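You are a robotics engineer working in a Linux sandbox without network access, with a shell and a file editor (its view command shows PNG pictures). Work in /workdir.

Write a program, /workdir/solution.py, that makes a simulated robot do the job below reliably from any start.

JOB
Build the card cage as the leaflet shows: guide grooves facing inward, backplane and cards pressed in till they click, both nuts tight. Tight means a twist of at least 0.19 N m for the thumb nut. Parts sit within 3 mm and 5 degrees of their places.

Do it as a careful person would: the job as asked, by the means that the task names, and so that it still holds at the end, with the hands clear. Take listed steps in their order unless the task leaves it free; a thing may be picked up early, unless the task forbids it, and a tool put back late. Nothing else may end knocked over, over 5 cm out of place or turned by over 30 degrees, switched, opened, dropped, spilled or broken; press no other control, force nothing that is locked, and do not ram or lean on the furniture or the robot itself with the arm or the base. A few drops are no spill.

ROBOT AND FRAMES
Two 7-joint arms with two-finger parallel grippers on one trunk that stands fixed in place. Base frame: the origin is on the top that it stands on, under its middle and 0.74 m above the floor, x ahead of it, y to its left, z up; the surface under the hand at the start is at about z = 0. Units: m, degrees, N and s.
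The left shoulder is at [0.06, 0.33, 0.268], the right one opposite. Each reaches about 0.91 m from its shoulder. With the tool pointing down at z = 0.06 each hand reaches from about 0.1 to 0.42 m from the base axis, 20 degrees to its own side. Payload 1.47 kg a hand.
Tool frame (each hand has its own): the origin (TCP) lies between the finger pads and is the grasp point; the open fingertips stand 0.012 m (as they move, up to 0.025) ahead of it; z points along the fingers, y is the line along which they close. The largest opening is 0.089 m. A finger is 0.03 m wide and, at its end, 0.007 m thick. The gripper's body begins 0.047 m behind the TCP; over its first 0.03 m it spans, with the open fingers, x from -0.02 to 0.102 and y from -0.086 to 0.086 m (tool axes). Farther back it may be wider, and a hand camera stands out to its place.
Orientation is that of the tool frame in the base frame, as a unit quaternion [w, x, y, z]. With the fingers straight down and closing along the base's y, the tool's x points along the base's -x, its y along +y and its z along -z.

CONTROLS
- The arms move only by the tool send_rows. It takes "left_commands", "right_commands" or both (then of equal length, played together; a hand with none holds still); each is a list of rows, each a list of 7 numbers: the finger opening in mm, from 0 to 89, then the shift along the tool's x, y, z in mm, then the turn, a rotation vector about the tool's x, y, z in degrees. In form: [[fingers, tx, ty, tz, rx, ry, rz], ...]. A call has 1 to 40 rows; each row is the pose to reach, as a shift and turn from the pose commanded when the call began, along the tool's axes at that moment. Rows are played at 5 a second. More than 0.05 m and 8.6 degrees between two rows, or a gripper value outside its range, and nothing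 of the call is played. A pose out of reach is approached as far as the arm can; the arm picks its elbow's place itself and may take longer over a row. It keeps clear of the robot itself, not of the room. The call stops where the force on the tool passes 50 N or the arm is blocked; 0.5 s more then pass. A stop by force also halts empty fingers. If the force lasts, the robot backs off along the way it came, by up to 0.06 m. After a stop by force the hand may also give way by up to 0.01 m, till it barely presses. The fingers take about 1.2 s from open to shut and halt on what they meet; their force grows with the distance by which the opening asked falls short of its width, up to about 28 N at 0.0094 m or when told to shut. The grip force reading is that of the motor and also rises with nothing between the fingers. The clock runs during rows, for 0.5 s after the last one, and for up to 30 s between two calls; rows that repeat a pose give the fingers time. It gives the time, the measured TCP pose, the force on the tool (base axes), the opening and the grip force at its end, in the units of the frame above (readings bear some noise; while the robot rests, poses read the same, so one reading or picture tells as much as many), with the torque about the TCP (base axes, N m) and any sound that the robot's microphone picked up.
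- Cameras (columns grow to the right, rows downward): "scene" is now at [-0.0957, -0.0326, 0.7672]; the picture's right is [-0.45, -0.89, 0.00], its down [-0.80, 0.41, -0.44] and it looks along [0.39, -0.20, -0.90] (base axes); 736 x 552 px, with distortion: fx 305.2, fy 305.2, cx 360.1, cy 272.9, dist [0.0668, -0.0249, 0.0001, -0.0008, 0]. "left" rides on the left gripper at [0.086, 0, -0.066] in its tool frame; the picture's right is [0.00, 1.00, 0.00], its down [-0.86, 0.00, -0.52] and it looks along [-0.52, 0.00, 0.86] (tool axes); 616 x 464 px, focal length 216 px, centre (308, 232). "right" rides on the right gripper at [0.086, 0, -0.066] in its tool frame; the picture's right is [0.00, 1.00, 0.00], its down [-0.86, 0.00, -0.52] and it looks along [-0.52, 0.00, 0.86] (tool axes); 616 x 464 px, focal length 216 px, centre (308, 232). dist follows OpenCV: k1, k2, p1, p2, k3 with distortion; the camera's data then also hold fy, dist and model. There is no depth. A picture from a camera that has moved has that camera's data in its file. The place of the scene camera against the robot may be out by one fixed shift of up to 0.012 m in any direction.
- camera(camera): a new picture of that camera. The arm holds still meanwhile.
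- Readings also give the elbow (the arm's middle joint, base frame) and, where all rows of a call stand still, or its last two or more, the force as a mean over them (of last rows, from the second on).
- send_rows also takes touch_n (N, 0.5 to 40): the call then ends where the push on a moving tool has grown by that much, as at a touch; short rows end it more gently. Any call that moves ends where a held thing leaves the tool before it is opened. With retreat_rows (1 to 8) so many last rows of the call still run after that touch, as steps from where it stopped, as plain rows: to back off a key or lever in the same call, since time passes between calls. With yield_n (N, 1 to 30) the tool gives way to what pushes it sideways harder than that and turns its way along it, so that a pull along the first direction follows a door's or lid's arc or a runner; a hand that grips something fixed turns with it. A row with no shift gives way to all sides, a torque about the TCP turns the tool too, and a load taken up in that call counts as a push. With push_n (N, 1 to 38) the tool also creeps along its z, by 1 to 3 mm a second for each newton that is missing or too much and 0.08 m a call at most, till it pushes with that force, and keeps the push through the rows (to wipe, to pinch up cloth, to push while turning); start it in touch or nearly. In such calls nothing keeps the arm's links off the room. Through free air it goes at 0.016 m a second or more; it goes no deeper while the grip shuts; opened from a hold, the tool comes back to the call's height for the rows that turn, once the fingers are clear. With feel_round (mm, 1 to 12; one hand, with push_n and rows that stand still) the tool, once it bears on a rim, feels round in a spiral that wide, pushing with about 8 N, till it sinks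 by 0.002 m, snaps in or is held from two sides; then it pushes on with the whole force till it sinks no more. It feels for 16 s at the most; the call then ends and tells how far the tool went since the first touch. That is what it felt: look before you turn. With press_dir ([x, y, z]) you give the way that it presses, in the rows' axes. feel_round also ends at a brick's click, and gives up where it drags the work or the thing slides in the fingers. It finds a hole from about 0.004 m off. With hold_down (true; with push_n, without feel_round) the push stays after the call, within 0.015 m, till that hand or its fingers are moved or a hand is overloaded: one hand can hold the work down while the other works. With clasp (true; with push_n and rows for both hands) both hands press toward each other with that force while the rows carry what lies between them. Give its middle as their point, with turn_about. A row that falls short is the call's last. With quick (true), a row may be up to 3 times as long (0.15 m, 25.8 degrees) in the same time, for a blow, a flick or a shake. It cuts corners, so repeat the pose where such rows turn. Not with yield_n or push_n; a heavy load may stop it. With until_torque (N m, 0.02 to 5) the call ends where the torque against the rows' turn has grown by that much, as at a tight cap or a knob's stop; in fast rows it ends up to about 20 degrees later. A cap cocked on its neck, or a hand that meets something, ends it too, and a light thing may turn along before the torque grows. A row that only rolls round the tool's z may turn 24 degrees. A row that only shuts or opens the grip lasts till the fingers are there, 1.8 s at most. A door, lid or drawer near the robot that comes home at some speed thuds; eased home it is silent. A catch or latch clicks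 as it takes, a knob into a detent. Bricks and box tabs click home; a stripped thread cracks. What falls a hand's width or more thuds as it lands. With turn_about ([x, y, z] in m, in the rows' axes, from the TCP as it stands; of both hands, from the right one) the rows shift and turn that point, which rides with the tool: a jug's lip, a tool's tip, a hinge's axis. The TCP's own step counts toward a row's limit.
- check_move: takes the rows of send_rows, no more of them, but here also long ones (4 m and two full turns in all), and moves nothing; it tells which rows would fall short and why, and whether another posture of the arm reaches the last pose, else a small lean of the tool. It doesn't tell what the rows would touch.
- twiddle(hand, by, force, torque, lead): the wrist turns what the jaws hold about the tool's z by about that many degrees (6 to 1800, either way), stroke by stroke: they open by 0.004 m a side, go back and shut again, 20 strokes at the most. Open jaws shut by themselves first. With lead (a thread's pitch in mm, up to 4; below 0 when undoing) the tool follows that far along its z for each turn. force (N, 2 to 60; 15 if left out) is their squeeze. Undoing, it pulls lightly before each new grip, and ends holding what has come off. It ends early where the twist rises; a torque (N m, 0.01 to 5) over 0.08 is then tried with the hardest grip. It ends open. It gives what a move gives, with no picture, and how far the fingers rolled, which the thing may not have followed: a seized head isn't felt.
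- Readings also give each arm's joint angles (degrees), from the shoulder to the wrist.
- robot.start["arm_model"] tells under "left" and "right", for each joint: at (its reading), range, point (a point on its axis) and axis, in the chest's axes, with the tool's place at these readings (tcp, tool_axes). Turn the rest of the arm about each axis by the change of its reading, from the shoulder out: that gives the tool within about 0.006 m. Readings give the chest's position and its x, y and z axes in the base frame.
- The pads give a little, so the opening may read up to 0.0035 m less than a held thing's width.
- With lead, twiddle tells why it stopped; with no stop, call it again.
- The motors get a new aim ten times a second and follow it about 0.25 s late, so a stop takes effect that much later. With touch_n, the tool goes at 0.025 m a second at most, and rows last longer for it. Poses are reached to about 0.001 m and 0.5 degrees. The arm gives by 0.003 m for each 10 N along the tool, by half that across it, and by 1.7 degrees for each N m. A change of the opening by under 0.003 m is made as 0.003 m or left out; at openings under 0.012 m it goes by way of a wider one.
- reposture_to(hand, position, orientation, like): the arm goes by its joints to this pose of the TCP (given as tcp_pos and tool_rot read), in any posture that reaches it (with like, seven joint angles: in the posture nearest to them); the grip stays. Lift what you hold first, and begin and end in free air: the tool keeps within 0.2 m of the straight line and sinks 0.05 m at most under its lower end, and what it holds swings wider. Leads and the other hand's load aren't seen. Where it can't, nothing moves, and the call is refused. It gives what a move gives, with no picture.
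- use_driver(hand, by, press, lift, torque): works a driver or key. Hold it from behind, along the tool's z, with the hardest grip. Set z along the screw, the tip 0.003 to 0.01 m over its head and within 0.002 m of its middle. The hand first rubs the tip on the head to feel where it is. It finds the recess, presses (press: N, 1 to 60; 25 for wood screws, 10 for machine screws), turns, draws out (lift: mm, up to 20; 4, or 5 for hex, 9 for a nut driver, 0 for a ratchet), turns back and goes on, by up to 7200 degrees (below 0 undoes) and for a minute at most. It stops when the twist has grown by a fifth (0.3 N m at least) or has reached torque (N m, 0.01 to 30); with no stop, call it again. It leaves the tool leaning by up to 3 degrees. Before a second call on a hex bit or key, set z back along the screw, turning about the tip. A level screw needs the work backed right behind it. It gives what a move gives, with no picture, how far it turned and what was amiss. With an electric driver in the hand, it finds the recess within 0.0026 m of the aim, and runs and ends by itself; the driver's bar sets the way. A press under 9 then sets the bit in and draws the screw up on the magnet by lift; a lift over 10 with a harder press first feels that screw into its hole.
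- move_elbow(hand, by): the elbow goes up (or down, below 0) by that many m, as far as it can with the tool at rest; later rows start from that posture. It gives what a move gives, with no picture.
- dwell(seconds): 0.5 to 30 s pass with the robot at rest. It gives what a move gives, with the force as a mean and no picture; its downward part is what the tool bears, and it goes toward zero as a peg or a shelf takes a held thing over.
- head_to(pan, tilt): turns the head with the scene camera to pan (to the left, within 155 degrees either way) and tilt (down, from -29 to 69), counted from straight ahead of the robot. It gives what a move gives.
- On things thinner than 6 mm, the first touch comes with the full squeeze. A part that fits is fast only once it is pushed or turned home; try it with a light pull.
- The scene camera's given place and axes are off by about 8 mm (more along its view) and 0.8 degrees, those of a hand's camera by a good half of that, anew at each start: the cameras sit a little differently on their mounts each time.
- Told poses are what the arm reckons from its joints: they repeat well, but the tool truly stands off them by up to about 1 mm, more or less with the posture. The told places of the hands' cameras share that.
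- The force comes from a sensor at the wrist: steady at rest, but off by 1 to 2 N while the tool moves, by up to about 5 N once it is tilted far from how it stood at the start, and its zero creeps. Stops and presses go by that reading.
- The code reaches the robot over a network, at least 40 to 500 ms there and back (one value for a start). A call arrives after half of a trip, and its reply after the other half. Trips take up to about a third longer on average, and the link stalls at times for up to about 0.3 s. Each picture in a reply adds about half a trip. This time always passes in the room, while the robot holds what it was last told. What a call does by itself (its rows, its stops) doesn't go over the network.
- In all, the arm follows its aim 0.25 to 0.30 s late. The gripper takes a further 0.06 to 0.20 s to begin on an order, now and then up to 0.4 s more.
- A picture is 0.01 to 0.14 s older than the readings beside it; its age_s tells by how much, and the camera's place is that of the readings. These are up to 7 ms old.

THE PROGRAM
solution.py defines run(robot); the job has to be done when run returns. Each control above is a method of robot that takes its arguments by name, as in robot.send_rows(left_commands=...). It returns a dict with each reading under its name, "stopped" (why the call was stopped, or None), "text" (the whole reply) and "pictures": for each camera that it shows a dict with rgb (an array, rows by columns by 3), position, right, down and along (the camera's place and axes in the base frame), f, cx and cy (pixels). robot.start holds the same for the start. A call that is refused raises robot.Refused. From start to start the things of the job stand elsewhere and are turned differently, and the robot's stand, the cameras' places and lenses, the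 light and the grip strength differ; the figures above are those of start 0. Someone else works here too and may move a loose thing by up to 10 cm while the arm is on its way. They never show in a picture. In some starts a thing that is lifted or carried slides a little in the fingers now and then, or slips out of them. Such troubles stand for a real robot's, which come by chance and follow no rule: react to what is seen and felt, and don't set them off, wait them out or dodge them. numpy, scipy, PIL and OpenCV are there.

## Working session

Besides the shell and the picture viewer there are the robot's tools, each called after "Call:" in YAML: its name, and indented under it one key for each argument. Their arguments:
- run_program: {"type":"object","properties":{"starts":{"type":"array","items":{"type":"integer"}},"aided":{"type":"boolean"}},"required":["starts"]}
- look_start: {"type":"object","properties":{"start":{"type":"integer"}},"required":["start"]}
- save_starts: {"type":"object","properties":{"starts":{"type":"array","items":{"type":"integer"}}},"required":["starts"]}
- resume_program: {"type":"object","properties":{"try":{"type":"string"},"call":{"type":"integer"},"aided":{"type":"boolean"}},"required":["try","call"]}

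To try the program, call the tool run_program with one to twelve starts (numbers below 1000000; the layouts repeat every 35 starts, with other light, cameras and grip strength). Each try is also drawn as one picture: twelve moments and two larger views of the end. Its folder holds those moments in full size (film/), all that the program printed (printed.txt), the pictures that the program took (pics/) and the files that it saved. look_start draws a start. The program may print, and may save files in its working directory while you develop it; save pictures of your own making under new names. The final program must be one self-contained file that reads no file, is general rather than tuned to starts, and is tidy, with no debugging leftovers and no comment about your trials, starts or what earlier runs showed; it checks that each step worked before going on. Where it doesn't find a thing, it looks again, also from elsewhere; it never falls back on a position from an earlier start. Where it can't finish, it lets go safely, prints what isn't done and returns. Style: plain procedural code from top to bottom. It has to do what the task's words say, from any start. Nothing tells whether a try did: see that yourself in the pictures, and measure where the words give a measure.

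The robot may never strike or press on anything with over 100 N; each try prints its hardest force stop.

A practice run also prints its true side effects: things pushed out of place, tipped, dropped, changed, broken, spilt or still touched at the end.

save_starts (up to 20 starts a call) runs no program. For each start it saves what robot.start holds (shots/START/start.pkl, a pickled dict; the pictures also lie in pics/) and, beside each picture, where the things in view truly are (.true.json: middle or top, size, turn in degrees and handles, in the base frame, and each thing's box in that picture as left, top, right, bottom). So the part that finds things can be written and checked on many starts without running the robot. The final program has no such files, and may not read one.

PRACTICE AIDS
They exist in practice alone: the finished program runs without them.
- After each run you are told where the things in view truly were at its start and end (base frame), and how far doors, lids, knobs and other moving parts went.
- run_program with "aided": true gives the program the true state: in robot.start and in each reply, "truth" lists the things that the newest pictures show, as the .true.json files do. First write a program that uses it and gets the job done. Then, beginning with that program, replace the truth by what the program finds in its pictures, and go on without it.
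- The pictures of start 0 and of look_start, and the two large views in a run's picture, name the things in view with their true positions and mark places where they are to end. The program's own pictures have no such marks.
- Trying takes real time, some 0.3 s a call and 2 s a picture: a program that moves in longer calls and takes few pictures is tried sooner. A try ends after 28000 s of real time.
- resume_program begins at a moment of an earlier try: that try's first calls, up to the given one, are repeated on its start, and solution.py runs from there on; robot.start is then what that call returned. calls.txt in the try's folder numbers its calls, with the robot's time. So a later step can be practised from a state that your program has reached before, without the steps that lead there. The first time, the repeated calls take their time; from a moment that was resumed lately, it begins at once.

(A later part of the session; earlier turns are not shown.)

Call:
run_program:
  starts: [83,84,85,86,87,88,89,90,91,92,93,94]

```text
start 83: the program ran to its end; ended at 1369 s after 536 calls; force stops 0; side effects: none; picture: runs/035_start83/film.png
truly, at the start (base frame, m): cage chassis middle [0.308, 0.259, 0.064], turned 130.0 degrees; card guide middle [0.349, 0.555, 0.048], turned 90.0 degrees; card guide middle [0.349, 0.515, 0.048], turned 90.0 degrees; card guide middle [0.349, 0.475, 0.048], turned 90.0 degrees; card guide middle [0.349, 0.435, 0.048], turned 90.0 degrees; card guide middle [0.401, 0.555, 0.048], turned -90.0 degrees; card guide middle [0.401, 0.515, 0.048], turned -90.0 degrees; card guide middle [0.401, 0.475, 0.048], turned -90.0 degrees; card guide middle [0.401, 0.435, 0.048], turned -90.0 degrees; hold-down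 bar middle [0.301, -0.131, 0.006], turned 165.0 degrees; backplane middle [0.091, 0.501, 0.008], turned 84.0 degrees; red card middle [0.345, -0.022, 0.053], turned -90.0 degrees; green card middle [0.345, 0.066, 0.053], turned -90.0 degrees; blue card middle [0.345, -0.066, 0.053], turned -90.0 degrees; yellow card middle [0.345, 0.022, 0.053], turned -90.0 degrees; thumb nut middle [0.315, -0.206, 0.007], turned 23.0 degrees
truly, at the end (base frame, m): cage chassis middle [0.308, 0.259, 0.064], turned 130.0 degrees; card guide middle [0.229, 0.272, 0.053], turned 130.0 degrees; card guide middle [0.255, 0.241, 0.053], turned 129.0 degrees; card guide middle [0.281, 0.21, 0.053], turned 130.0 degrees; card guide middle [0.306, 0.179, 0.053], turned 130.0 degrees; card guide middle [0.309, 0.338, 0.053], turned -50.0 degrees; card guide middle [0.361, 0.277, 0.053], turned -50.0 degrees; card guide middle [0.386, 0.246, 0.053], turned -50.0 degrees; hold-down bar middle [0.285, 0.239, 0.109], turned 130.0 degrees; backplane middle [0.308, 0.259, 0.022], turned 130.0 degrees; red card middle [0.346, 0.213, 0.07], turned 130.0 degrees; green card middle [0.32, 0.243, 0.07], turned 130.0 degrees; blue card middle [0.295, 0.274, 0.07], turned 130.0 degrees; yellow card middle [0.269, 0.305, 0.07], turned 130.0 degrees; thumb nut middle [0.351, 0.16, 0.122], turned 29.0 degrees; thumb nut middle [0.218, 0.32, 0.122], turned 108.0 degrees
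second nut: the second nut is not where it was
second nut: the second nut is not found
second nut: the second nut is not found
the cage is built

start 84: the program ran to its end; ended at 901 s after 409 calls; force stops 0; side effects: none; picture: runs/035_start84/film.png
truly, at the start (base frame, m): cage chassis middle [0.28, 0.337, 0.064], turned -3.0 degrees; card guide middle [0.349, 0.655, 0.048], turned 90.0 degrees; card guide middle [0.349, 0.615, 0.048], turned 90.0 degrees; card guide middle [0.349, 0.575, 0.048], turned 90.0 degrees; card guide middle [0.349, 0.535, 0.048], turned 90.0 degrees; card guide middle [0.401, 0.655, 0.048], turned -90.0 degrees; card guide middle [0.401, 0.615, 0.048], turned -90.0 degrees; card guide middle [0.401, 0.575, 0.048], turned -90.0 degrees; card guide middle [0.401, 0.535, 0.048], turned -90.0 degrees; hold-down bar middle [0.176, 0.132, 0.006], turned -118.0 degrees; backplane middle [0.124, 0.523, 0.008], turned 141.0 degrees; red card middle [0.345, 0.078, 0.053], turned -90.0 degrees; green card middle [0.345, 0.166, 0.053], turned -90.0 degrees; blue card middle [0.345, 0.034, 0.053], turned -90.0 degrees; yellow card middle [0.345, 0.122, 0.053], turned -90.0 degrees; thumb nut middle [0.272, -0.09, 0.007], turned -48.0 degrees
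truly, at the end (base frame, m): cage chassis middle [0.3, 0.36, 0.064], turned -5.0 degrees; card guide middle [0.364, 0.406, 0.053], turned -5.0 degrees; card guide middle [0.324, 0.41, 0.053], turned -5.0 degrees; card guide middle [0.285, 0.414, 0.053], turned -5.0 degrees; card guide middle [0.245, 0.417, 0.053], turned -5.0 degrees; card guide middle [0.355, 0.303, 0.053], turned 174.0 degrees; card guide middle [0.315, 0.307, 0.053], turned 175.0 degrees; card guide middle [0.275, 0.31, 0.053], turned 175.0 degrees; card guide middle [0.235, 0.314, 0.053], turned 175.0 degrees; hold-down bar middle [0.302, 0.39, 0.109], turned -5.0 degrees; backplane middle [0.3, 0.36, 0.022], turned -5.0 degrees; red card middle [0.24, 0.366, 0.07], turned -5.0 degrees; green card middle [0.28, 0.362, 0.07], turned -5.0 degrees; blue card middle [0.32, 0.358, 0.07], turned -5.0 degrees; yellow card middle [0.36, 0.355, 0.07], turned -5.0 degrees; thumb nut middle [0.199, 0.399, 0.122], turned 26.0 degrees
second nut: the second nut is not where it was
the cage is built

start 85: the program ran to its end; ended at 981 s after 466 calls; force stops 0; side effects: none; picture: runs/035_start85/film.png
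truly, at the start (base frame, m): cage chassis middle [0.23, 0.165, 0.064], turned 178.0 degrees; card guide middle [0.299, 0.505, 0.048], turned 90.0 degrees; card guide middle [0.299, 0.465, 0.048], turned 90.0 degrees; card guide middle [0.299, 0.425, 0.048], turned 90.0 degrees; card guide middle [0.299, 0.385, 0.048], turned 90.0 degrees; card guide middle [0.351, 0.505, 0.048], turned -90.0 degrees; card guide middle [0.351, 0.465, 0.048], turned -90.0 degrees; card guide middle [0.351, 0.425, 0.048], turned -90.0 degrees; card guide middle [0.351, 0.385, 0.048], turned -90.0 degrees; hold-down bar middle [0.043, -0.084, 0.006], turned 3.0 degrees; backplane middle [0.116, 0.462, 0.008], turned 166.0 degrees; red card middle [0.295, -0.072, 0.053], turned -90.0 degrees; green card middle [0.295, 0.016, 0.053], turned -90.0 degrees; blue card middle [0.295, -0.116, 0.053], turned -90.0 degrees; yellow card middle [0.295, -0.028, 0.053], turned -90.0 degrees; thumb nut middle [0.12, 0.006, 0.007], turned 11.0 degrees
truly, at the end (base frame, m): cage chassis middle [0.23, 0.166, 0.064], turned 178.0 degrees; card guide middle [0.168, 0.116, 0.053], turned 178.0 degrees; card guide middle [0.208, 0.115, 0.053], turned 178.0 degrees; card guide middle [0.248, 0.113, 0.053], turned 178.0 degrees; card guide middle [0.288, 0.112, 0.053], turned 178.0 degrees; card guide middle [0.172, 0.22, 0.053], turned -2.0 degrees; card guide middle [0.292, 0.216, 0.053], turned -2.0 degrees; hold-down bar middle [0.228, 0.135, 0.109], turned -2.0 degrees; backplane middle [0.23, 0.166, 0.022], turned 178.0 degrees; red card middle [0.29, 0.164, 0.07], turned 178.0 degrees; green card middle [0.25, 0.165, 0.07], turned 178.0 degrees; blue card middle [0.21, 0.167, 0.07], turned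 178.0 degrees; yellow card middle [0.17, 0.168, 0.07], turned 178.0 degrees; thumb nut middle [0.125, 0.14, 0.122], turned -64.0 degrees; thumb nut middle [0.333, 0.132, 0.122], turned 125.0 degrees; leaflet middle [0.527, 0.082, 0.133], turned -103.0 degrees
backplane: the left arm does not reach
backplane: the left arm does not reach
backplane: the left arm does not reach
backplane: the left arm does not reach
the cage is built

start 86: the program ran to its end; ended at 869 s after 378 calls; force stops 0; side effects: none; picture: runs/035_start86/film.png
truly, at the start (base frame, m): cage chassis middle [0.231, -0.158, 0.064], turned -155.0 degrees; card guide middle [0.349, 0.155, 0.048], turned 90.0 degrees; card guide middle [0.349, 0.115, 0.048], turned 90.0 degrees; card guide middle [0.349, 0.075, 0.048], turned 90.0 degrees; card guide middle [0.349, 0.035, 0.048], turned 90.0 degrees; card guide middle [0.401, 0.155, 0.048], turned -90.0 degrees; card guide middle [0.401, 0.115, 0.048], turned -90.0 degrees; card guide middle [0.401, 0.075, 0.048], turned -90.0 degrees; card guide middle [0.401, 0.035, 0.048], turned -90.0 degrees; backplane middle [0.158, 0.091, 0.008], turned -106.0 degrees; red card middle [0.345, -0.422, 0.053], turned -90.0 degrees; green card middle [0.345, -0.334, 0.053], turned -90.0 degrees; blue card middle [0.345, -0.466, 0.053], turned -90.0 degrees; yellow card middle [0.345, -0.378, 0.053], turned -90.0 degrees; thumb nut middle [0.507, -0.46, 0.007], turned -73.0 degrees; leaflet middle [0.583, -0.036, 0.133], turned -80.0 degrees
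truly, at the end (base frame, m): cage chassis middle [0.234, -0.135, 0.064], turned -150.0 degrees; card guide middle [0.208, -0.21, 0.053], turned -150.0 degrees; card guide middle [0.242, -0.19, 0.053], turned -150.0 degrees; card guide middle [0.277, -0.17, 0.053], turned -150.0 degrees; card guide middle [0.312, -0.15, 0.053], turned -150.0 degrees; card guide middle [0.156, -0.12, 0.053], turned 30.0 degrees; card guide middle [0.191, -0.1, 0.053], turned 30.0 degrees; card guide middle [0.225, -0.08, 0.053], turned 30.0 degrees; card guide middle [0.26, -0.06, 0.053], turned 30.0 degrees; hold-down bar middle [0.249, -0.161, 0.109], turned 30.0 degrees; backplane middle [0.234, -0.135, 0.022], turned -150.0 degrees; red card middle [0.286, -0.105, 0.07], turned -150.0 degrees; green card middle [0.251, -0.125, 0.07], turned -150.0 degrees; blue card middle [0.216, -0.145, 0.07], turned -150.0 degrees; yellow card middle [0.182, -0.165, 0.07], turned -150.0 degrees; thumb nut middle [0.339, -0.109, 0.122], turned -143.0 degrees
the cage is built

start 87: the program ran to its end; ended at 756 s after 503 calls; force stops 0; side effects: none; picture: runs/035_start87/film.png
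truly, at the start (base frame, m): cage chassis middle [0.271, 0.201, 0.064], turned -8.0 degrees; card guide middle [0.568, 0.358, 0.048], turned 45.0 degrees; card guide middle [0.54, 0.33, 0.048], turned 45.0 degrees; card guide middle [0.512, 0.301, 0.048], turned 45.0 degrees; card guide middle [0.484, 0.273, 0.048], turned 45.0 degrees; card guide middle [0.605, 0.321, 0.048], turned -135.0 degrees; card guide middle [0.577, 0.293, 0.048], turned -135.0 degrees; card guide middle [0.549, 0.265, 0.048], turned -135.0 degrees; card guide middle [0.52, 0.236, 0.048], turned -135.0 degrees; hold-down bar middle [0.01, 0.172, 0.006], turned -55.0 degrees; backplane middle [0.407, 0.493, 0.008], turned 33.0 degrees; red card middle [0.158, -0.047, 0.053], turned -135.0 degrees; green card middle [0.22, 0.015, 0.053], turned -135.0 degrees; blue card middle [0.127, -0.079, 0.053], turned -135.0 degrees; yellow card middle [0.189, -0.016, 0.053], turned -135.0 degrees; thumb nut middle [0.044, -0.143, 0.007], turned -141.0 degrees
truly, at the end (base frame, m): cage chassis middle [0.282, 0.198, 0.064], turned -6.0 degrees; card guide middle [0.348, 0.244, 0.053], turned -6.0 degrees; card guide middle [0.308, 0.248, 0.053], turned -7.0 degrees; card guide middle [0.268, 0.253, 0.053], turned -6.0 degrees; card guide middle [0.228, 0.257, 0.053], turned -6.0 degrees; card guide middle [0.336, 0.141, 0.053], turned 174.0 degrees; card guide middle [0.296, 0.145, 0.053], turned 175.0 degrees; card guide middle [0.257, 0.149, 0.053], turned 174.0 degrees; card guide middle [0.217, 0.153, 0.053], turned 174.0 degrees; hold-down bar middle [0.01, 0.172, 0.006], turned -55.0 degrees; backplane middle [0.282, 0.198, 0.022], turned -6.0 degrees; red card middle [0.223, 0.205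, 0.07], turned -6.0 degrees; green card middle [0.262, 0.201, 0.07], turned -6.0 degrees; blue card middle [0.302, 0.196, 0.07], turned -6.0 degrees; yellow card middle [0.342, 0.192, 0.07], turned -6.0 degrees; thumb nut middle [0.044, -0.143, 0.007], turned -141.0 degrees
bar: the left arm does not reach
bar: reposture_to was refused: it found no way there; nothing moved
bar: the left arm does not reach
bar: reposture_to was refused: it found no way there; nothing moved
bar: the left arm does not reach
bar: the left arm does not reach
bar: reposture_to was refused: it found no way there; nothing moved
not done: bar, first nut, second nut

start 88: the program ran to its end; ended at 774 s after 352 calls; force stops 0; side effects: none; picture: runs/035_start88/film.png
truly, at the start (base frame, m): cage chassis middle [0.382, 0.127, 0.064], turned 93.0 degrees; card guide middle [0.349, 0.455, 0.048], turned 90.0 degrees; card guide middle [0.349, 0.415, 0.048], turned 90.0 degrees; card guide middle [0.349, 0.375, 0.048], turned 90.0 degrees; card guide middle [0.349, 0.335, 0.048], turned 90.0 degrees; card guide middle [0.401, 0.455, 0.048], turned -90.0 degrees; card guide middle [0.401, 0.415, 0.048], turned -90.0 degrees; card guide middle [0.401, 0.375, 0.048], turned -90.0 degrees; card guide middle [0.401, 0.335, 0.048], turned -90.0 degrees; hold-down bar middle [0.121, 0.066, 0.006], turned -87.0 degrees; backplane middle [0.178, 0.474, 0.008], turned -103.0 degrees; red card middle [0.345, -0.122, 0.053], turned -90.0 degrees; green card middle [0.345, -0.034, 0.053], turned -90.0 degrees; blue card middle [0.345, -0.166, 0.053], turned -90.0 degrees; yellow card middle [0.345, -0.078, 0.053], turned -90.0 degrees; thumb nut middle [0.16, -0.213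, 0.007], turned -70.0 degrees
truly, at the end (base frame, m): cage chassis middle [0.382, 0.127, 0.064], turned 93.0 degrees; card guide middle [0.327, 0.185, 0.053], turned 93.0 degrees; card guide middle [0.329, 0.145, 0.053], turned 93.0 degrees; card guide middle [0.331, 0.105, 0.053], turned 93.0 degrees; card guide middle [0.333, 0.065, 0.053], turned 93.0 degrees; card guide middle [0.431, 0.19, 0.053], turned -88.0 degrees; card guide middle [0.433, 0.15, 0.053], turned -88.0 degrees; card guide middle [0.435, 0.11, 0.053], turned -87.0 degrees; card guide middle [0.437, 0.07, 0.053], turned -88.0 degrees; hold-down bar middle [0.352, 0.126, 0.109], turned -88.0 degrees; backplane middle [0.382, 0.127, 0.022], turned 93.0 degrees; red card middle [0.385, 0.068, 0.07], turned 92.0 degrees; green card middle [0.383, 0.107, 0.07], turned 92.0 degrees; blue card middle [0.381, 0.147, 0.07], turned 92.0 degrees; yellow card middle [0.379, 0.187, 0.07], turned 93.0 degrees; thumb nut middle [0.357, 0.022, 0.122], turned -168.0 degrees
the cage is built

start 89: the program ran to its end; ended at 866 s after 392 calls; force stops 0; side effects: none; picture: runs/035_start89/film.png
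truly, at the start (base frame, m): cage chassis middle [0.275, -0.268, 0.064], turned 22.0 degrees; card guide middle [0.349, 0.055, 0.048], turned 90.0 degrees; card guide middle [0.349, 0.015, 0.048], turned 90.0 degrees; card guide middle [0.349, -0.025, 0.048], turned 90.0 degrees; card guide middle [0.349, -0.065, 0.048], turned 90.0 degrees; card guide middle [0.401, 0.055, 0.048], turned -90.0 degrees; card guide middle [0.401, 0.015, 0.048], turned -90.0 degrees; card guide middle [0.401, -0.025, 0.048], turned -90.0 degrees; card guide middle [0.401, -0.065, 0.048], turned -90.0 degrees; hold-down bar middle [0.102, -0.56, 0.006], turned -178.0 degrees; backplane middle [0.145, -0.011, 0.008], turned -85.0 degrees; red card middle [0.345, -0.522, 0.053], turned -90.0 degrees; green card middle [0.345, -0.434, 0.053], turned -90.0 degrees; blue card middle [0.345, -0.566, 0.053], turned -90.0 degrees; yellow card middle [0.345, -0.478, 0.053], turned -90.0 degrees; thumb nut middle [0.201, -0.447, 0.007], turned 145.0 degrees
truly, at the end (base frame, m): cage chassis middle [0.298, -0.239, 0.064], turned 17.0 degrees; card guide middle [0.34, -0.171, 0.053], turned 17.0 degrees; card guide middle [0.302, -0.183, 0.053], turned 17.0 degrees; card guide middle [0.264, -0.195, 0.053], turned 18.0 degrees; card guide middle [0.225, -0.207, 0.053], turned 17.0 degrees; card guide middle [0.371, -0.27, 0.053], turned -163.0 degrees; card guide middle [0.333, -0.282, 0.053], turned -163.0 degrees; card guide middle [0.295, -0.295, 0.053], turned -163.0 degrees; card guide middle [0.257, -0.306, 0.053], turned -163.0 degrees; hold-down bar middle [0.29, -0.21, 0.109], turned -163.0 degrees; backplane middle [0.298, -0.239, 0.022], turned 17.0 degrees; red card middle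 [0.241, -0.256, 0.07], turned 17.0 degrees; green card middle [0.279, -0.245, 0.07], turned 17.0 degrees; blue card middle [0.317, -0.233, 0.07], turned 17.0 degrees; yellow card middle [0.356, -0.221, 0.07], turned 17.0 degrees; thumb nut middle [0.19, -0.241, 0.122], turned -151.0 degrees
the cage is built

start 90: the program ran to its end; ended at 938 s after 377 calls; force stops 0; side effects: none; picture: runs/035_start90/film.png
truly, at the start (base frame, m): cage chassis middle [0.263, 0.06, 0.065], turned -91.0 degrees; card guide middle [0.349, 0.405, 0.048], turned 90.0 degrees; card guide middle [0.349, 0.365, 0.048], turned 90.0 degrees; card guide middle [0.349, 0.325, 0.048], turned 90.0 degrees; card guide middle [0.349, 0.285, 0.048], turned 90.0 degrees; card guide middle [0.401, 0.405, 0.048], turned -90.0 degrees; card guide middle [0.401, 0.365, 0.048], turned -90.0 degrees; card guide middle [0.401, 0.325, 0.048], turned -90.0 degrees; card guide middle [0.401, 0.285, 0.048], turned -90.0 degrees; hold-down bar middle [0.112, 0.143, 0.006], turned 60.0 degrees; backplane middle [0.385, 0.515, 0.008], turned 148.0 degrees; red card middle [0.345, -0.172, 0.053], turned -90.0 degrees; green card middle [0.345, -0.084, 0.053], turned -90.0 degrees; blue card middle [0.345, -0.216, 0.053], turned -90.0 degrees; yellow card middle [0.345, -0.128, 0.053], turned -90.0 degrees; thumb nut middle [0.127, -0.005, 0.007], turned -44.0 degrees
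truly, at the end (base frame, m): cage chassis middle [0.263, 0.06, 0.065], turned -91.0 degrees; card guide middle [0.314, 0.0, 0.054], turned -91.0 degrees; card guide middle [0.314, 0.039, 0.054], turned -91.0 degrees; card guide middle [0.315, 0.079, 0.053], turned -91.0 degrees; card guide middle [0.315, 0.119, 0.053], turned -91.0 degrees; card guide middle [0.21, 0.001, 0.054], turned 89.0 degrees; card guide middle [0.21, 0.041, 0.054], turned 89.0 degrees; card guide middle [0.211, 0.081, 0.053], turned 89.0 degrees; card guide middle [0.211, 0.121, 0.053], turned 89.0 degrees; hold-down bar middle [0.293, 0.06, 0.11], turned 89.0 degrees; backplane middle [0.263, 0.06, 0.022], turned -91.0 degrees; red card middle [0.264, 0.12, 0.071], turned -91.0 degrees; green card middle [0.263, 0.08, 0.071], turned -91.0 degrees; blue card middle [0.262, 0.04, 0.071], turned -91.0 degrees; yellow card middle [0.261, 0.0, 0.071], turned -91.0 degrees; thumb nut middle [0.291, -0.044, 0.123], turned -29.0 degrees
the cage is built

start 91: the program ran to its end; ended at 1278 s after 709 calls; force stops 0; side effects: none; picture: runs/035_start91/film.png
truly, at the start (base frame, m): cage chassis middle [0.349, 0.252, 0.064], turned 45.0 degrees; card guide middle [0.349, 0.555, 0.048], turned 90.0 degrees; card guide middle [0.349, 0.515, 0.048], turned 90.0 degrees; card guide middle [0.349, 0.475, 0.048], turned 90.0 degrees; card guide middle [0.349, 0.435, 0.048], turned 90.0 degrees; card guide middle [0.401, 0.555, 0.048], turned -90.0 degrees; card guide middle [0.401, 0.515, 0.048], turned -90.0 degrees; card guide middle [0.401, 0.475, 0.048], turned -90.0 degrees; card guide middle [0.401, 0.435, 0.048], turned -90.0 degrees; hold-down bar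 middle [0.381, -0.137, 0.006], turned -2.0 degrees; backplane middle [0.176, 0.459, 0.008], turned 3.0 degrees; red card middle [0.345, -0.022, 0.053], turned -90.0 degrees; green card middle [0.345, 0.066, 0.053], turned -90.0 degrees; blue card middle [0.345, -0.066, 0.053], turned -90.0 degrees; yellow card middle [0.345, 0.022, 0.053], turned -90.0 degrees; thumb nut middle [0.089, -0.144, 0.007], turned 64.0 degrees
truly, at the end (base frame, m): cage chassis middle [0.349, 0.252, 0.064], turned 45.0 degrees; card guide middle [0.354, 0.331, 0.053], turned 45.0 degrees; card guide middle [0.325, 0.303, 0.053], turned 46.0 degrees; card guide middle [0.298, 0.274, 0.053], turned 45.0 degrees; card guide middle [0.27, 0.246, 0.053], turned 45.0 degrees; card guide middle [0.43, 0.258, 0.053], turned -134.0 degrees; card guide middle [0.4, 0.229, 0.053], turned -135.0 degrees; card guide middle [0.372, 0.201, 0.053], turned -135.0 degrees; card guide middle [0.344, 0.173, 0.053], turned -135.0 degrees; hold-down bar middle [0.381, -0.137, 0.006], turned -2.0 degrees; backplane middle [0.349, 0.252, 0.022], turned 45.0 degrees; red card middle [0.307, 0.209, 0.07], turned 45.0 degrees; green card middle [0.335, 0.238, 0.07], turned 45.0 degrees; blue card middle [0.378, 0.282, 0.051], turned -26.0 degrees; yellow card middle [0.345, 0.022, 0.053], turned -90.0 degrees; thumb nut middle [0.089, -0.144, 0.007], turned 64.0 degrees
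blue card: stopped (left hand): the held thing left the tool; the commanded pose is now the measured one
blue card: the blue card is not found
blue card: the blue card is not found
blue card: the blue card is not found
blue card: the blue card is not found
blue card: the blue card is not found
blue card: the blue card is not found
not done: blue card, yellow card, bar, first nut, second nut

start 92: the program ran to its end; ended at 903 s after 417 calls; force stops 0; side effects: none; picture: runs/035_start92/film.png
truly, at the start (base frame, m): cage chassis middle [0.341, 0.116, 0.065], turned 145.0 degrees; card guide middle [0.349, 0.455, 0.048], turned 90.0 degrees; card guide middle [0.349, 0.415, 0.048], turned 90.0 degrees; card guide middle [0.349, 0.375, 0.048], turned 90.0 degrees; card guide middle [0.349, 0.335, 0.048], turned 90.0 degrees; card guide middle [0.401, 0.455, 0.048], turned -90.0 degrees; card guide middle [0.401, 0.415, 0.048], turned -90.0 degrees; card guide middle [0.401, 0.375, 0.048], turned -90.0 degrees; card guide middle [0.401, 0.335, 0.048], turned -90.0 degrees; hold-down bar middle [0.131, -0.142, 0.006], turned -166.0 degrees; backplane middle [0.203, 0.375, 0.008], turned -107.0 degrees; red card middle [0.345, -0.122, 0.053], turned -90.0 degrees; green card middle [0.345, -0.034, 0.053], turned -90.0 degrees; blue card middle [0.345, -0.166, 0.053], turned -90.0 degrees; yellow card middle [0.345, -0.078, 0.053], turned -90.0 degrees; thumb nut middle [0.277, -0.272, 0.007], turned -31.0 degrees
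truly, at the end (base frame, m): cage chassis middle [0.341, 0.117, 0.065], turned 145.0 degrees; card guide middle [0.262, 0.108, 0.053], turned 145.0 degrees; card guide middle [0.295, 0.086, 0.053], turned 145.0 degrees; card guide middle [0.328, 0.062, 0.054], turned 145.0 degrees; card guide middle [0.361, 0.039, 0.054], turned 145.0 degrees; card guide middle [0.321, 0.194, 0.053], turned -36.0 degrees; card guide middle [0.354, 0.171, 0.053], turned -35.0 degrees; card guide middle [0.387, 0.148, 0.054], turned -35.0 degrees; card guide middle [0.42, 0.125, 0.054], turned -35.0 degrees; hold-down bar middle [0.323, 0.092, 0.11], turned -35.0 degrees; backplane middle [0.341, 0.116, 0.022], turned 145.0 degrees; red card middle [0.39, 0.082, 0.071], turned 145.0 degrees; green card middle [0.357, 0.105, 0.071], turned 145.0 degrees; blue card middle [0.325, 0.128, 0.071], turned 145.0 degrees; yellow card middle [0.292, 0.151, 0.071], turned 145.0 degrees; thumb nut middle [0.409, 0.033, 0.123], turned -17.0 degrees
red card: stopped in row 6 (left hand): the held thing left the tool; the commanded pose is now the measured one
second nut: the second nut is not where it was
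the cage is built

start 93: the program ran to its end; ended at 806 s after 368 calls; force stops 0; side effects: none; picture: runs/035_start93/film.png
truly, at the start (base frame, m): cage chassis middle [0.339, 0.024, 0.064], turned 16.0 degrees; card guide middle [0.349, 0.355, 0.048], turned 90.0 degrees; card guide middle [0.349, 0.315, 0.048], turned 90.0 degrees; card guide middle [0.349, 0.275, 0.048], turned 90.0 degrees; card guide middle [0.349, 0.235, 0.048], turned 90.0 degrees; card guide middle [0.401, 0.355, 0.048], turned -90.0 degrees; card guide middle [0.401, 0.315, 0.048], turned -90.0 degrees; card guide middle [0.401, 0.275, 0.048], turned -90.0 degrees; card guide middle [0.401, 0.235, 0.048], turned -90.0 degrees; hold-down bar middle [0.215, -0.234, 0.006], turned -85.0 degrees; backplane middle [0.077, 0.173, 0.008], turned -158.0 degrees; red card middle [0.345, -0.222, 0.053], turned -90.0 degrees; green card middle [0.345, -0.134, 0.053], turned -90.0 degrees; blue card middle [0.345, -0.266, 0.053], turned -90.0 degrees; yellow card middle [0.345, -0.178, 0.053], turned -90.0 degrees; thumb nut middle [0.504, -0.356, 0.007], turned 167.0 degrees
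truly, at the end (base frame, m): cage chassis middle [0.339, 0.023, 0.064], turned 16.0 degrees; card guide middle [0.382, 0.09, 0.053], turned 16.0 degrees; card guide middle [0.344, 0.079, 0.053], turned 16.0 degrees; card guide middle [0.305, 0.068, 0.053], turned 16.0 degrees; card guide middle [0.267, 0.057, 0.053], turned 16.0 degrees; card guide middle [0.41, -0.01, 0.053], turned -164.0 degrees; card guide middle [0.372, -0.021, 0.053], turned -164.0 degrees; card guide middle [0.334, -0.032, 0.053], turned -164.0 degrees; card guide middle [0.295, -0.043, 0.053], turned -164.0 degrees; hold-down bar middle [0.33, 0.052, 0.109], turned 16.0 degrees; backplane middle [0.339, 0.023, 0.022], turned 16.0 degrees; red card middle [0.281, 0.007, 0.07], turned 16.0 degrees; green card middle [0.319, 0.018, 0.07], turned 16.0 degrees; blue card middle [0.358, 0.029, 0.07], turned 16.0 degrees; yellow card middle [0.396, 0.04, 0.07], turned 16.0 degrees; thumb nut middle [0.43, 0.081, 0.122], turned -157.0 degrees
the cage is built

start 94: the program ran to its end; ended at 990 s after 394 calls; force stops 0; side effects: none; picture: runs/035_start94/film.png
truly, at the start (base frame, m): cage chassis middle [0.314, 0.303, 0.064], turned 12.0 degrees; card guide middle [0.349, 0.555, 0.048], turned 90.0 degrees; card guide middle [0.349, 0.515, 0.048], turned 90.0 degrees; card guide middle [0.349, 0.475, 0.048], turned 90.0 degrees; card guide middle [0.349, 0.435, 0.048], turned 90.0 degrees; card guide middle [0.401, 0.555, 0.048], turned -90.0 degrees; card guide middle [0.401, 0.515, 0.048], turned -90.0 degrees; card guide middle [0.401, 0.475, 0.048], turned -90.0 degrees; card guide middle [0.401, 0.435, 0.048], turned -90.0 degrees; hold-down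 bar middle [0.143, 0.092, 0.006], turned 127.0 degrees; backplane middle [0.141, 0.511, 0.008], turned -137.0 degrees; red card middle [0.345, -0.022, 0.053], turned -90.0 degrees; green card middle [0.345, 0.066, 0.053], turned -90.0 degrees; blue card middle [0.345, -0.066, 0.053], turned -90.0 degrees; yellow card middle [0.345, 0.022, 0.053], turned -90.0 degrees; thumb nut middle [0.434, 0.164, 0.007], turned -52.0 degrees
truly, at the end (base frame, m): cage chassis middle [0.322, 0.302, 0.064], turned 11.0 degrees; card guide middle [0.371, 0.364, 0.053], turned 11.0 degrees; card guide middle [0.331, 0.357, 0.053], turned 11.0 degrees; card guide middle [0.292, 0.348, 0.053], turned 11.0 degrees; card guide middle [0.391, 0.262, 0.053], turned -169.0 degrees; card guide middle [0.352, 0.254, 0.053], turned -169.0 degrees; card guide middle [0.312, 0.247, 0.053], turned -169.0 degrees; card guide middle [0.273, 0.239, 0.053], turned -169.0 degrees; hold-down bar middle [0.316, 0.331, 0.109], turned -169.0 degrees; backplane middle [0.322, 0.302, 0.022], turned 11.0 degrees; red card middle [0.263, 0.29, 0.07], turned 11.0 degrees; green card middle [0.302, 0.298, 0.07], turned 11.0 degrees; blue card middle [0.341, 0.306, 0.07], turned 11.0 degrees; yellow card middle [0.381, 0.313, 0.07], turned 11.0 degrees; thumb nut middle [0.214, 0.311, 0.122], turned -53.0 degrees; thumb nut middle [0.418, 0.351, 0.122], turned 123.0 degrees
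red card: stopped in row 5 (left hand): the held thing left the tool; the commanded pose is now the measured one
the cage is built
```

View /workdir/runs/035_start91/film.png

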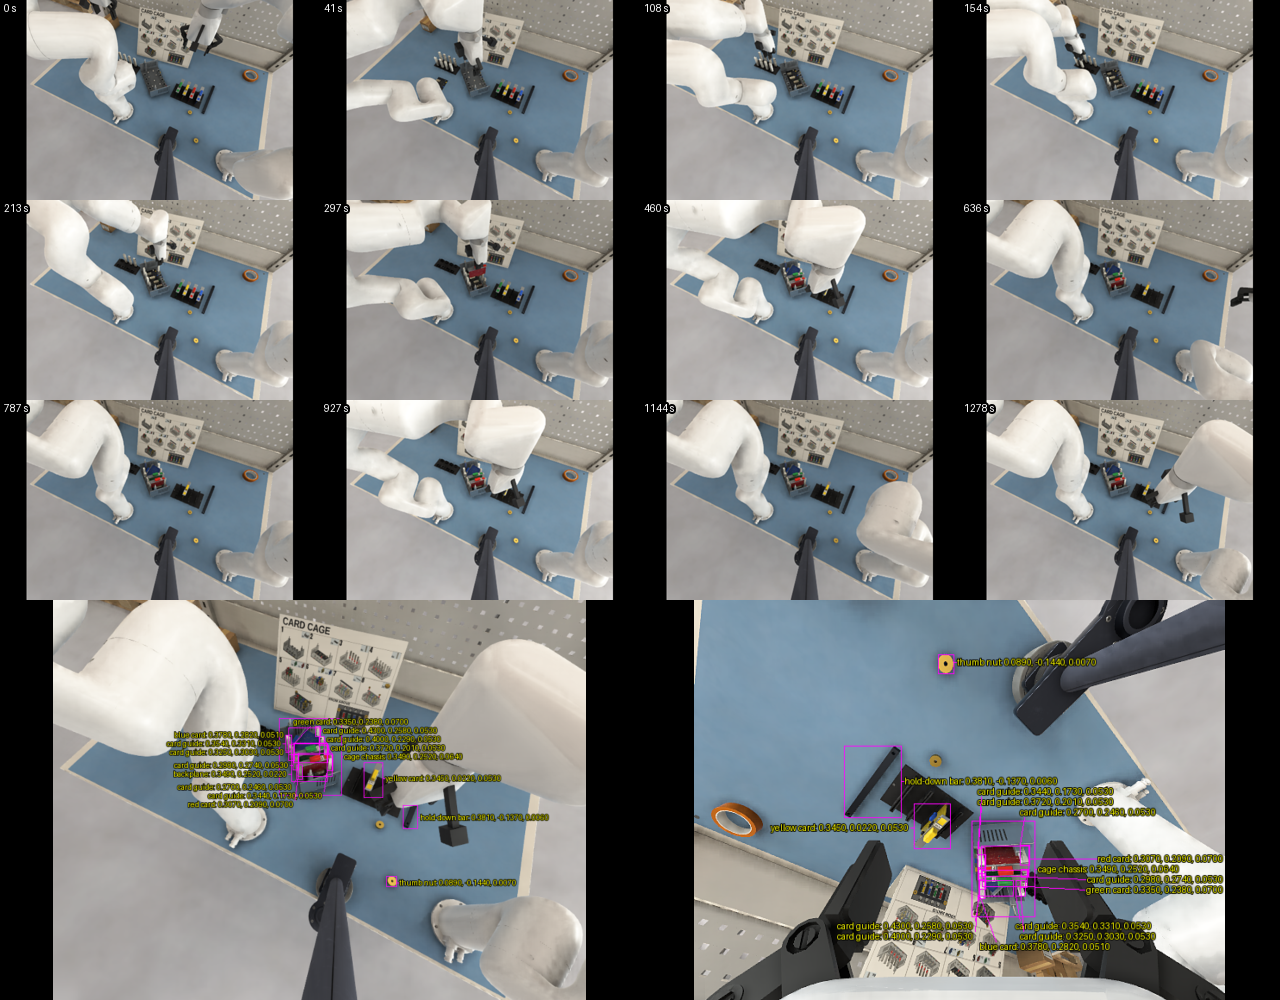

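```bash
cd /workdir && ls runs/035_start87 runs/035_start87/pics | head -30; tail -n 110 runs/035_start87/calls.txt | cut -c1-260 | head -70; ls dev
```

```text
runs/035_start87:
calls.txt
film
film.png
pics
printed.txt
solution.py

runs/035_start87/pics:
000_left.json
000_left.png
000_right.json
000_right.png
000_scene.json
000_scene.png
009_right.json
009_right.png
011_right.json
011_right.png
013_right.json
013_right.png
016_right.json
016_right.png
018_right.json
018_right.png
020_right.json
020_right.png
030_left.json
030_left.png
033_left.json
365 558.5 s reposture_to
366 559.9 s send_rows
367 561.3 s send_rows
368 561.4 s camera
369 562.3 s send_rows
370 563.9 s send_rows
371 564.9 s send_rows
372 566.7 s send_rows
373 571.5 s reposture_to
374 573.0 s reposture_to
375 573.1 s camera
376 575.4 s reposture_to
377 576.3 s send_rows
378 577.2 s move_elbow
379 580.6 s reposture_to
380 581.5 s send_rows
381 582.5 s move_elbow
382 585.6 s reposture_to
383 587.4 s reposture_to
384 589.6 s reposture_to
385 591.3 s send_rows
386 592.2 s move_elbow
387 595.9 s reposture_to
388 596.8 s send_rows
389 598.0 s move_elbow
390 599.7 s send_rows
391 600.7 s send_rows
392 604.2 s reposture_to
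393 606.4 s reposture_to
394 609.6 s reposture_to
395 609.7 s camera
396 612.9 s reposture_to
397 613.0 s camera
398 616.2 s reposture_to
399 616.3 s camera
400 622.4 s reposture_to
401 622.5 s camera
402 625.7 s reposture_to
403 625.8 s camera
404 629.0 s reposture_to
405 629.1 s camera
406 633.5 s reposture_to
407 633.6 s camera
408 636.8 s reposture_to
409 636.9 s camera
410 639.5 s reposture_to
411 639.6 s camera
412 647.3 s reposture_to
413 649.3 s reposture_to
414 651.8 s reposture_to
415 653.0 s send_rows
416 653.0 s camera
417 654.5 s send_rows
418 657.5 s reposture_to
419 658.8 s send_rows
420 658.9 s camera
421 660.4 s send_rows
422 664.5 s reposture_to
423 669.0 s reposture_to
424 670.4 s send_rows
425 671.9 s send_rows
426 671.9 s camera
427 673.0 s send_rows
428 674.6 s send_rows
429 675.7 s send_rows
430 677.6 s send_rows
431 680.2 s reposture_to
432 681.6 s reposture_to
433 681.7 s camera
434 685.0 s reposture_to
D9.pkl
W010.pkl
cal010.pkl
close.pkl
drops.pkl
ed.py
ex1.py
ex2.py
ex3.py
ex4.py
ex5.py
ex6.py
exp_drop.py
exp_drop2.py
exp_drop3.py
exp_drop4.py
exp_drop5.py
fit_cage.py
fit_rest.py
kin0.py
kin1.py
lg.sh
lib0.py
lib1.py
mk_held.py
mont.py
o.png
pfit.py
probe.py
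probe2.py
probe3.py
probe4.py
show.py
sum.py
survey0.py
sweep.py
t_bundle.py
t_cal.py
t_cal2.py
t_cal3.py
t_find.py
t_fing.py
t_lying.py
t_nutslid.py
t_off.py
t_off2.py
t_plan.py
t_probe.py
t_resid.py
t_rest.py
t_slides.py
t_turn.py
t_turn2.py
t_turn3.py
t_turn4.py
t_when.py
tap.py
tape.py
vis0.py
vt.py
```

```bash
cd /workdir && cat dev/mont.py; cat dev/tap.py; awk '$2>325 && $2<420' runs/035_start91/calls.txt | tr '\n' ';'; ls runs/035_start91/pics | grep png | sed -n 70,110p | tr '\n' ' '
```

```text
import sys,cv2,numpy as np
# mont.py out cols scale [rot] [crop=x0,y0,x1,y1] files...
a=sys.argv[1:]; out=a.pop(0); cols=int(a.pop(0)); sc=float(a.pop(0)); rot=False; crop=None
if a[0]=='rot': rot=True; a.pop(0)
if a[0].startswith('crop='): crop=[int(x) for x in a.pop(0)[5:].split(',')]
ims=[]
for f in a:
    im=cv2.imread(f)
    if crop: im=im[crop[1]:crop[3],crop[0]:crop[2]]
    if rot: im=im[::-1,::-1]
    im=cv2.resize(im,None,fx=sc,fy=sc,interpolation=cv2.INTER_CUBIC if sc>=1 else cv2.INTER_AREA)
    cv2.putText(im,f.split('/')[-1][:-4],(5,18),0,0.55,(0,0,255),1); ims.append(im)
H=max(i.shape[0] for i in ims); W=max(i.shape[1] for i in ims)
ims=[cv2.copyMakeBorder(i,0,H-i.shape[0],0,W-i.shape[1],0) for i in ims]
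while len(ims)%cols: ims.append(np.zeros_like(ims[0]))
cv2.imwrite(out,np.vstack([np.hstack(ims[i:i+cols]) for i in range(0,len(ims),cols)]))


# ================================================================ development tap (not part of the final program)
import pickle as _pickle, re as _re, traceback as _tb, time as _time
np.set_printoptions(precision=2, suppress=True, linewidth=200)
_LOG = open('log.txt', 'w'); _D = {'truth': None}
def _log(*a):
    _LOG.write(' '.join(str(tuple(round(float(v), 1) for v in x)) if isinstance(x, tuple) and all(np.isscalar(v) and not isinstance(v, str) for v in x) else str(x) for x in a) + '\n'); _LOG.flush()
def _strip(r):
    d = {k: v for k, v in r.items() if k != 'pictures'}
    d['pictures'] = {c: {**{k: v for k, v in p.items() if k != 'rgb'}, 'png': cv2.imencode('.png', p['rgb'])[1]} for c, p in (r.get('pictures') or {}).items() if c != 'scene'}
    return d
def _error(name):
    tr = _D['truth']
    if not tr: return ''
    tr = tr['things'] if isinstance(tr, dict) else tr
    k = 'cage' if name == 'cage' else None if name in ('rack', 'holder', 'spot') else kind(name)
    if k is None: return ''
    label, z = {'cage': ('cage chassis', 64), 'guide': ('card guide', 44), 'backplane': ('backplane', 7.5), 'card': (name, 48.5), 'bar': ('hold-down bar', 6), 'nut': ('thumb nut', 7)}[k]
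    T = where(name); c = carry(T, (0, 0, z)); ts = [t for t in tr if t['name'] == label]
    if not ts: return '(unseen)'
    t = min(ts, key=lambda t: np.linalg.norm(np.array(t['centre']) * 1000 - c))
    return f"TRUE-EST {((np.array(t['centre']) * 1000 - c) @ T[:3, :3]).round(1)} yaw {wrap(t['yaw'] + 90 * (k == 'bar') - yaw_of(T)):.1f} tilt {t.get('tilt')}"
def _snap(label):
    _log(f'==== {label} at call {state["robot"].n}')
    _pickle.dump(({k: v for k, v in state.items() if k not in ('robot', 'reply')}, {n: {k: v for k, v in t.items() if k != 'shape'} for n, t in things.items()}), open(f'snap_{state["robot"].n}.pkl', 'wb'))
def _skip(to_do):
    while _RESUME and (things[to_do[0][1]]['seated'] or to_do[0][0] is set_aside and things[GUIDES[0]]['seated']): to_do.pop(0)
class _Tap:
    def __init__(self, robot):
        self._r = robot; self.start = robot.start; self.Refused = robot.Refused; self.n = _RESUME[1] if _RESUME else 0
        self.f = open('tape.pkl', 'wb'); _pickle.dump(('start', {}, _strip(robot.start)), self.f)
    def __getattr__(self, name):
        def f(**a):
            try:
                r = getattr(self._r, name)(**a)
            except self.Refused as e:
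                _pickle.dump((name, a, str(e)), self.f); self.f.flush(); _log(f'  [{self.n}] {name} REFUSED', e); raise
            self.n += 1
            if r.get('truth') is not None and name == 'camera': _D['truth'] = r['truth']
            d = _strip(r)
            if name == 'camera': d['world'] = {n: (t['base'], t['pose'].copy()) for n, t in things.items()}, dict(state.get('mount', {}))
            _pickle.dump((name, a, d), self.f); self.f.flush()
            h = a.get('hand') or a.get('camera') or ('left' if 'left_commands' in a else 'right')
            if h + '_tcp_pos' in r and name != 'check_move':
                x = ' | '.join(l for l in r['text'].split('\n') if not _re.match(r'(time_s|left_|right_|chest|head pan|left joints|right joints|stops so)', l))
                o = {k: v for k, v in a.items() if k in ('touch_n', 'by', 'torque', 'until_torque', 'push_n')}
                _log(f"  [{self.n}] {r['time_s']:.0f}s {name[:4]} {h[0]} {o or ''} p={np.array(r[h + '_tcp_pos']) * 1000} F={r[h + '_wrist_force']} M={r[h + '_moment']} g={r[h + '_finger_gap'] * 1000:.1f} {('STOP ' + r['stopped'][:90]) if r['stopped'] else ''} {x[:170] if not r['stopped'] else x.replace(r['stopped'], '')[:170]}")
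            else:
                _log(f'  [{self.n}] {name} {h}', r['text'][:200] if name == 'check_move' else '')
            return r
        return f
_run = run
def _resumed(robot):
    st, th = _pickle.load(open(f'/workdir/runs/{_RESUME[0]}/snap_{_RESUME[1]}.pkl', 'rb'))
    list_things(); state.update(st, robot=robot)
    for n, t in th.items(): things.setdefault(n, {}).update(t)
    reply = robot.start if 'left_tcp_pos' in robot.start else robot.dwell(seconds=0.5)
    note_reply(reply); state.setdefault('chance', np.random.default_rng(0)); state.setdefault('home', where('cage')[:3, 3])
    if things['backplane']['seated']: recolour_cage()
    return True
def run(robot):
    t = _time.process_time()
    if _RESUME: globals()['begin'] = _resumed
    try:
        _run(_Tap(robot))
    except Exception:
        _log(_tb.format_exc()); print(_tb.format_exc()[-300:])
    _log('cpu', _time.process_time() - t)
223 327.9 s reposture_to;224 328.0 s camera;225 329.1 s send_rows;226 330.5 s send_rows;227 330.6 s camera;228 335.6 s send_rows;229 336.9 s send_rows;230 338.2 s send_rows;231 339.4 s send_rows;232 340.3 s send_rows;233 341.6 s send_rows;234 342.9 s send_rows;235 343.0 s camera;236 344.2 s send_rows;237 347.9 s reposture_to;238 348.7 s send_rows;239 349.8 s send_rows;240 349.9 s camera;241 352.0 s send_rows;242 353.4 s send_rows;243 356.0 s send_rows;244 358.8 s reposture_to;245 360.4 s send_rows;246 361.9 s send_rows;247 364.6 s reposture_to;248 364.7 s camera;249 368.0 s reposture_to;250 368.1 s camera;251 371.4 s reposture_to;252 371.5 s camera;253 377.4 s reposture_to;254 377.5 s camera;255 380.8 s reposture_to;256 380.9 s camera;257 384.1 s reposture_to;258 384.2 s camera;259 390.4 s reposture_to;260 390.4 s camera;261 393.7 s reposture_to;262 393.8 s camera;263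 397.1 s reposture_to;264 397.2 s camera;265 401.9 s reposture_to;266 402.0 s camera;267 405.3 s reposture_to;268 405.4 s camera;269 408.1 s reposture_to;270 408.2 s camera;271 413.5 s reposture_to;272 413.6 s camera;273 416.9 s reposture_to;274 417.0 s camera;275 419.7 s reposture_to;276 419.8 s camera;301_left.png 303_left.png 305_left.png 307_left.png 310_left.png 312_left.png 314_left.png 316_left.png 318_left.png 320_left.png 323_left.png 325_left.png 327_left.png 329_left.png 331_left.png 333_left.png 336_left.png 338_left.png 340_left.png 347_right.png 350_right.png 352_right.png 354_right.png 356_right.png 358_right.png 362_right.png 365_right.png 367_right.png 374_left.png 376_left.png 379_left.png 381_left.png 383_left.png 385_left.png 387_left.png 389_left.png 391_left.png 394_left.png 396_left.png 398_left.png 400_left.png 
```

```bash
cd /workdir && ls runs/035_start91/pics | grep png | awk -F_ '$1>235 && $1<285' | tr '\n' ' '; P=runs/035_start91/pics; python3 dev/mont.py /tmp/m.png 2 1.0 $(ls $P/*.png | awk -F/ '{split($NF,a,"_"); if (a[1]>=254 && a[1]<=262) print}' | head -4)
```

```text
238_left.png 246_left.png 252_left.png 257_left.png 261_left.png 269_left.png 275_left.png 283_left.png 
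```

View /tmp/m.png

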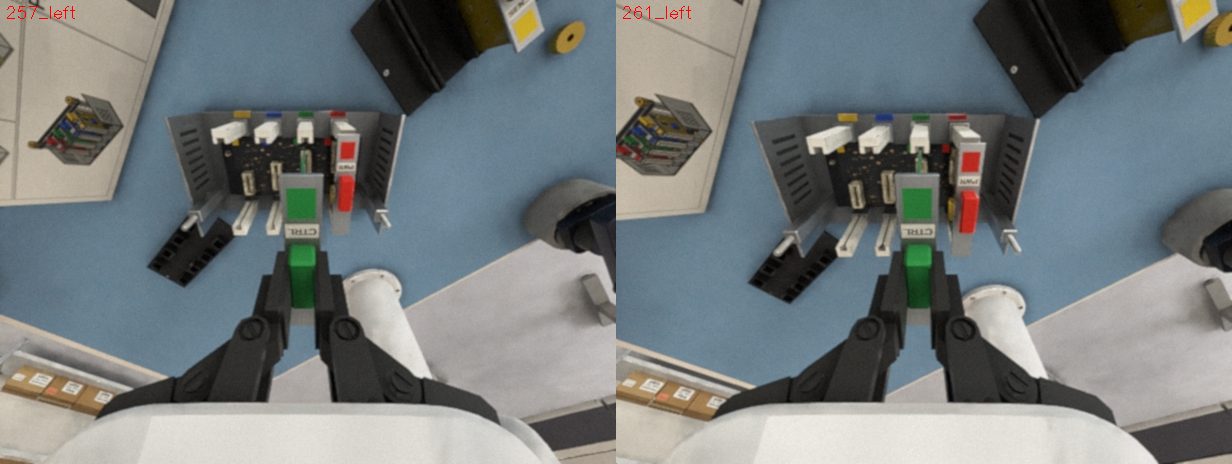

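```bash
cd /workdir && P=runs/035_start91/pics; python3 dev/mont.py /tmp/m.png 3 1.6 crop=150,20,470,300 $P/283_left.png $P/30[1357]_left.png $P/31[0246]_left.png; ls $P | grep png | awk -F_ '$1>280 && $1<305' | tr '\n' ' '
```

```text
283_left.png 286_left.png 288_left.png 290_left.png 292_left.png 294_left.png 297_left.png 299_left.png 301_left.png 303_left.png 
```

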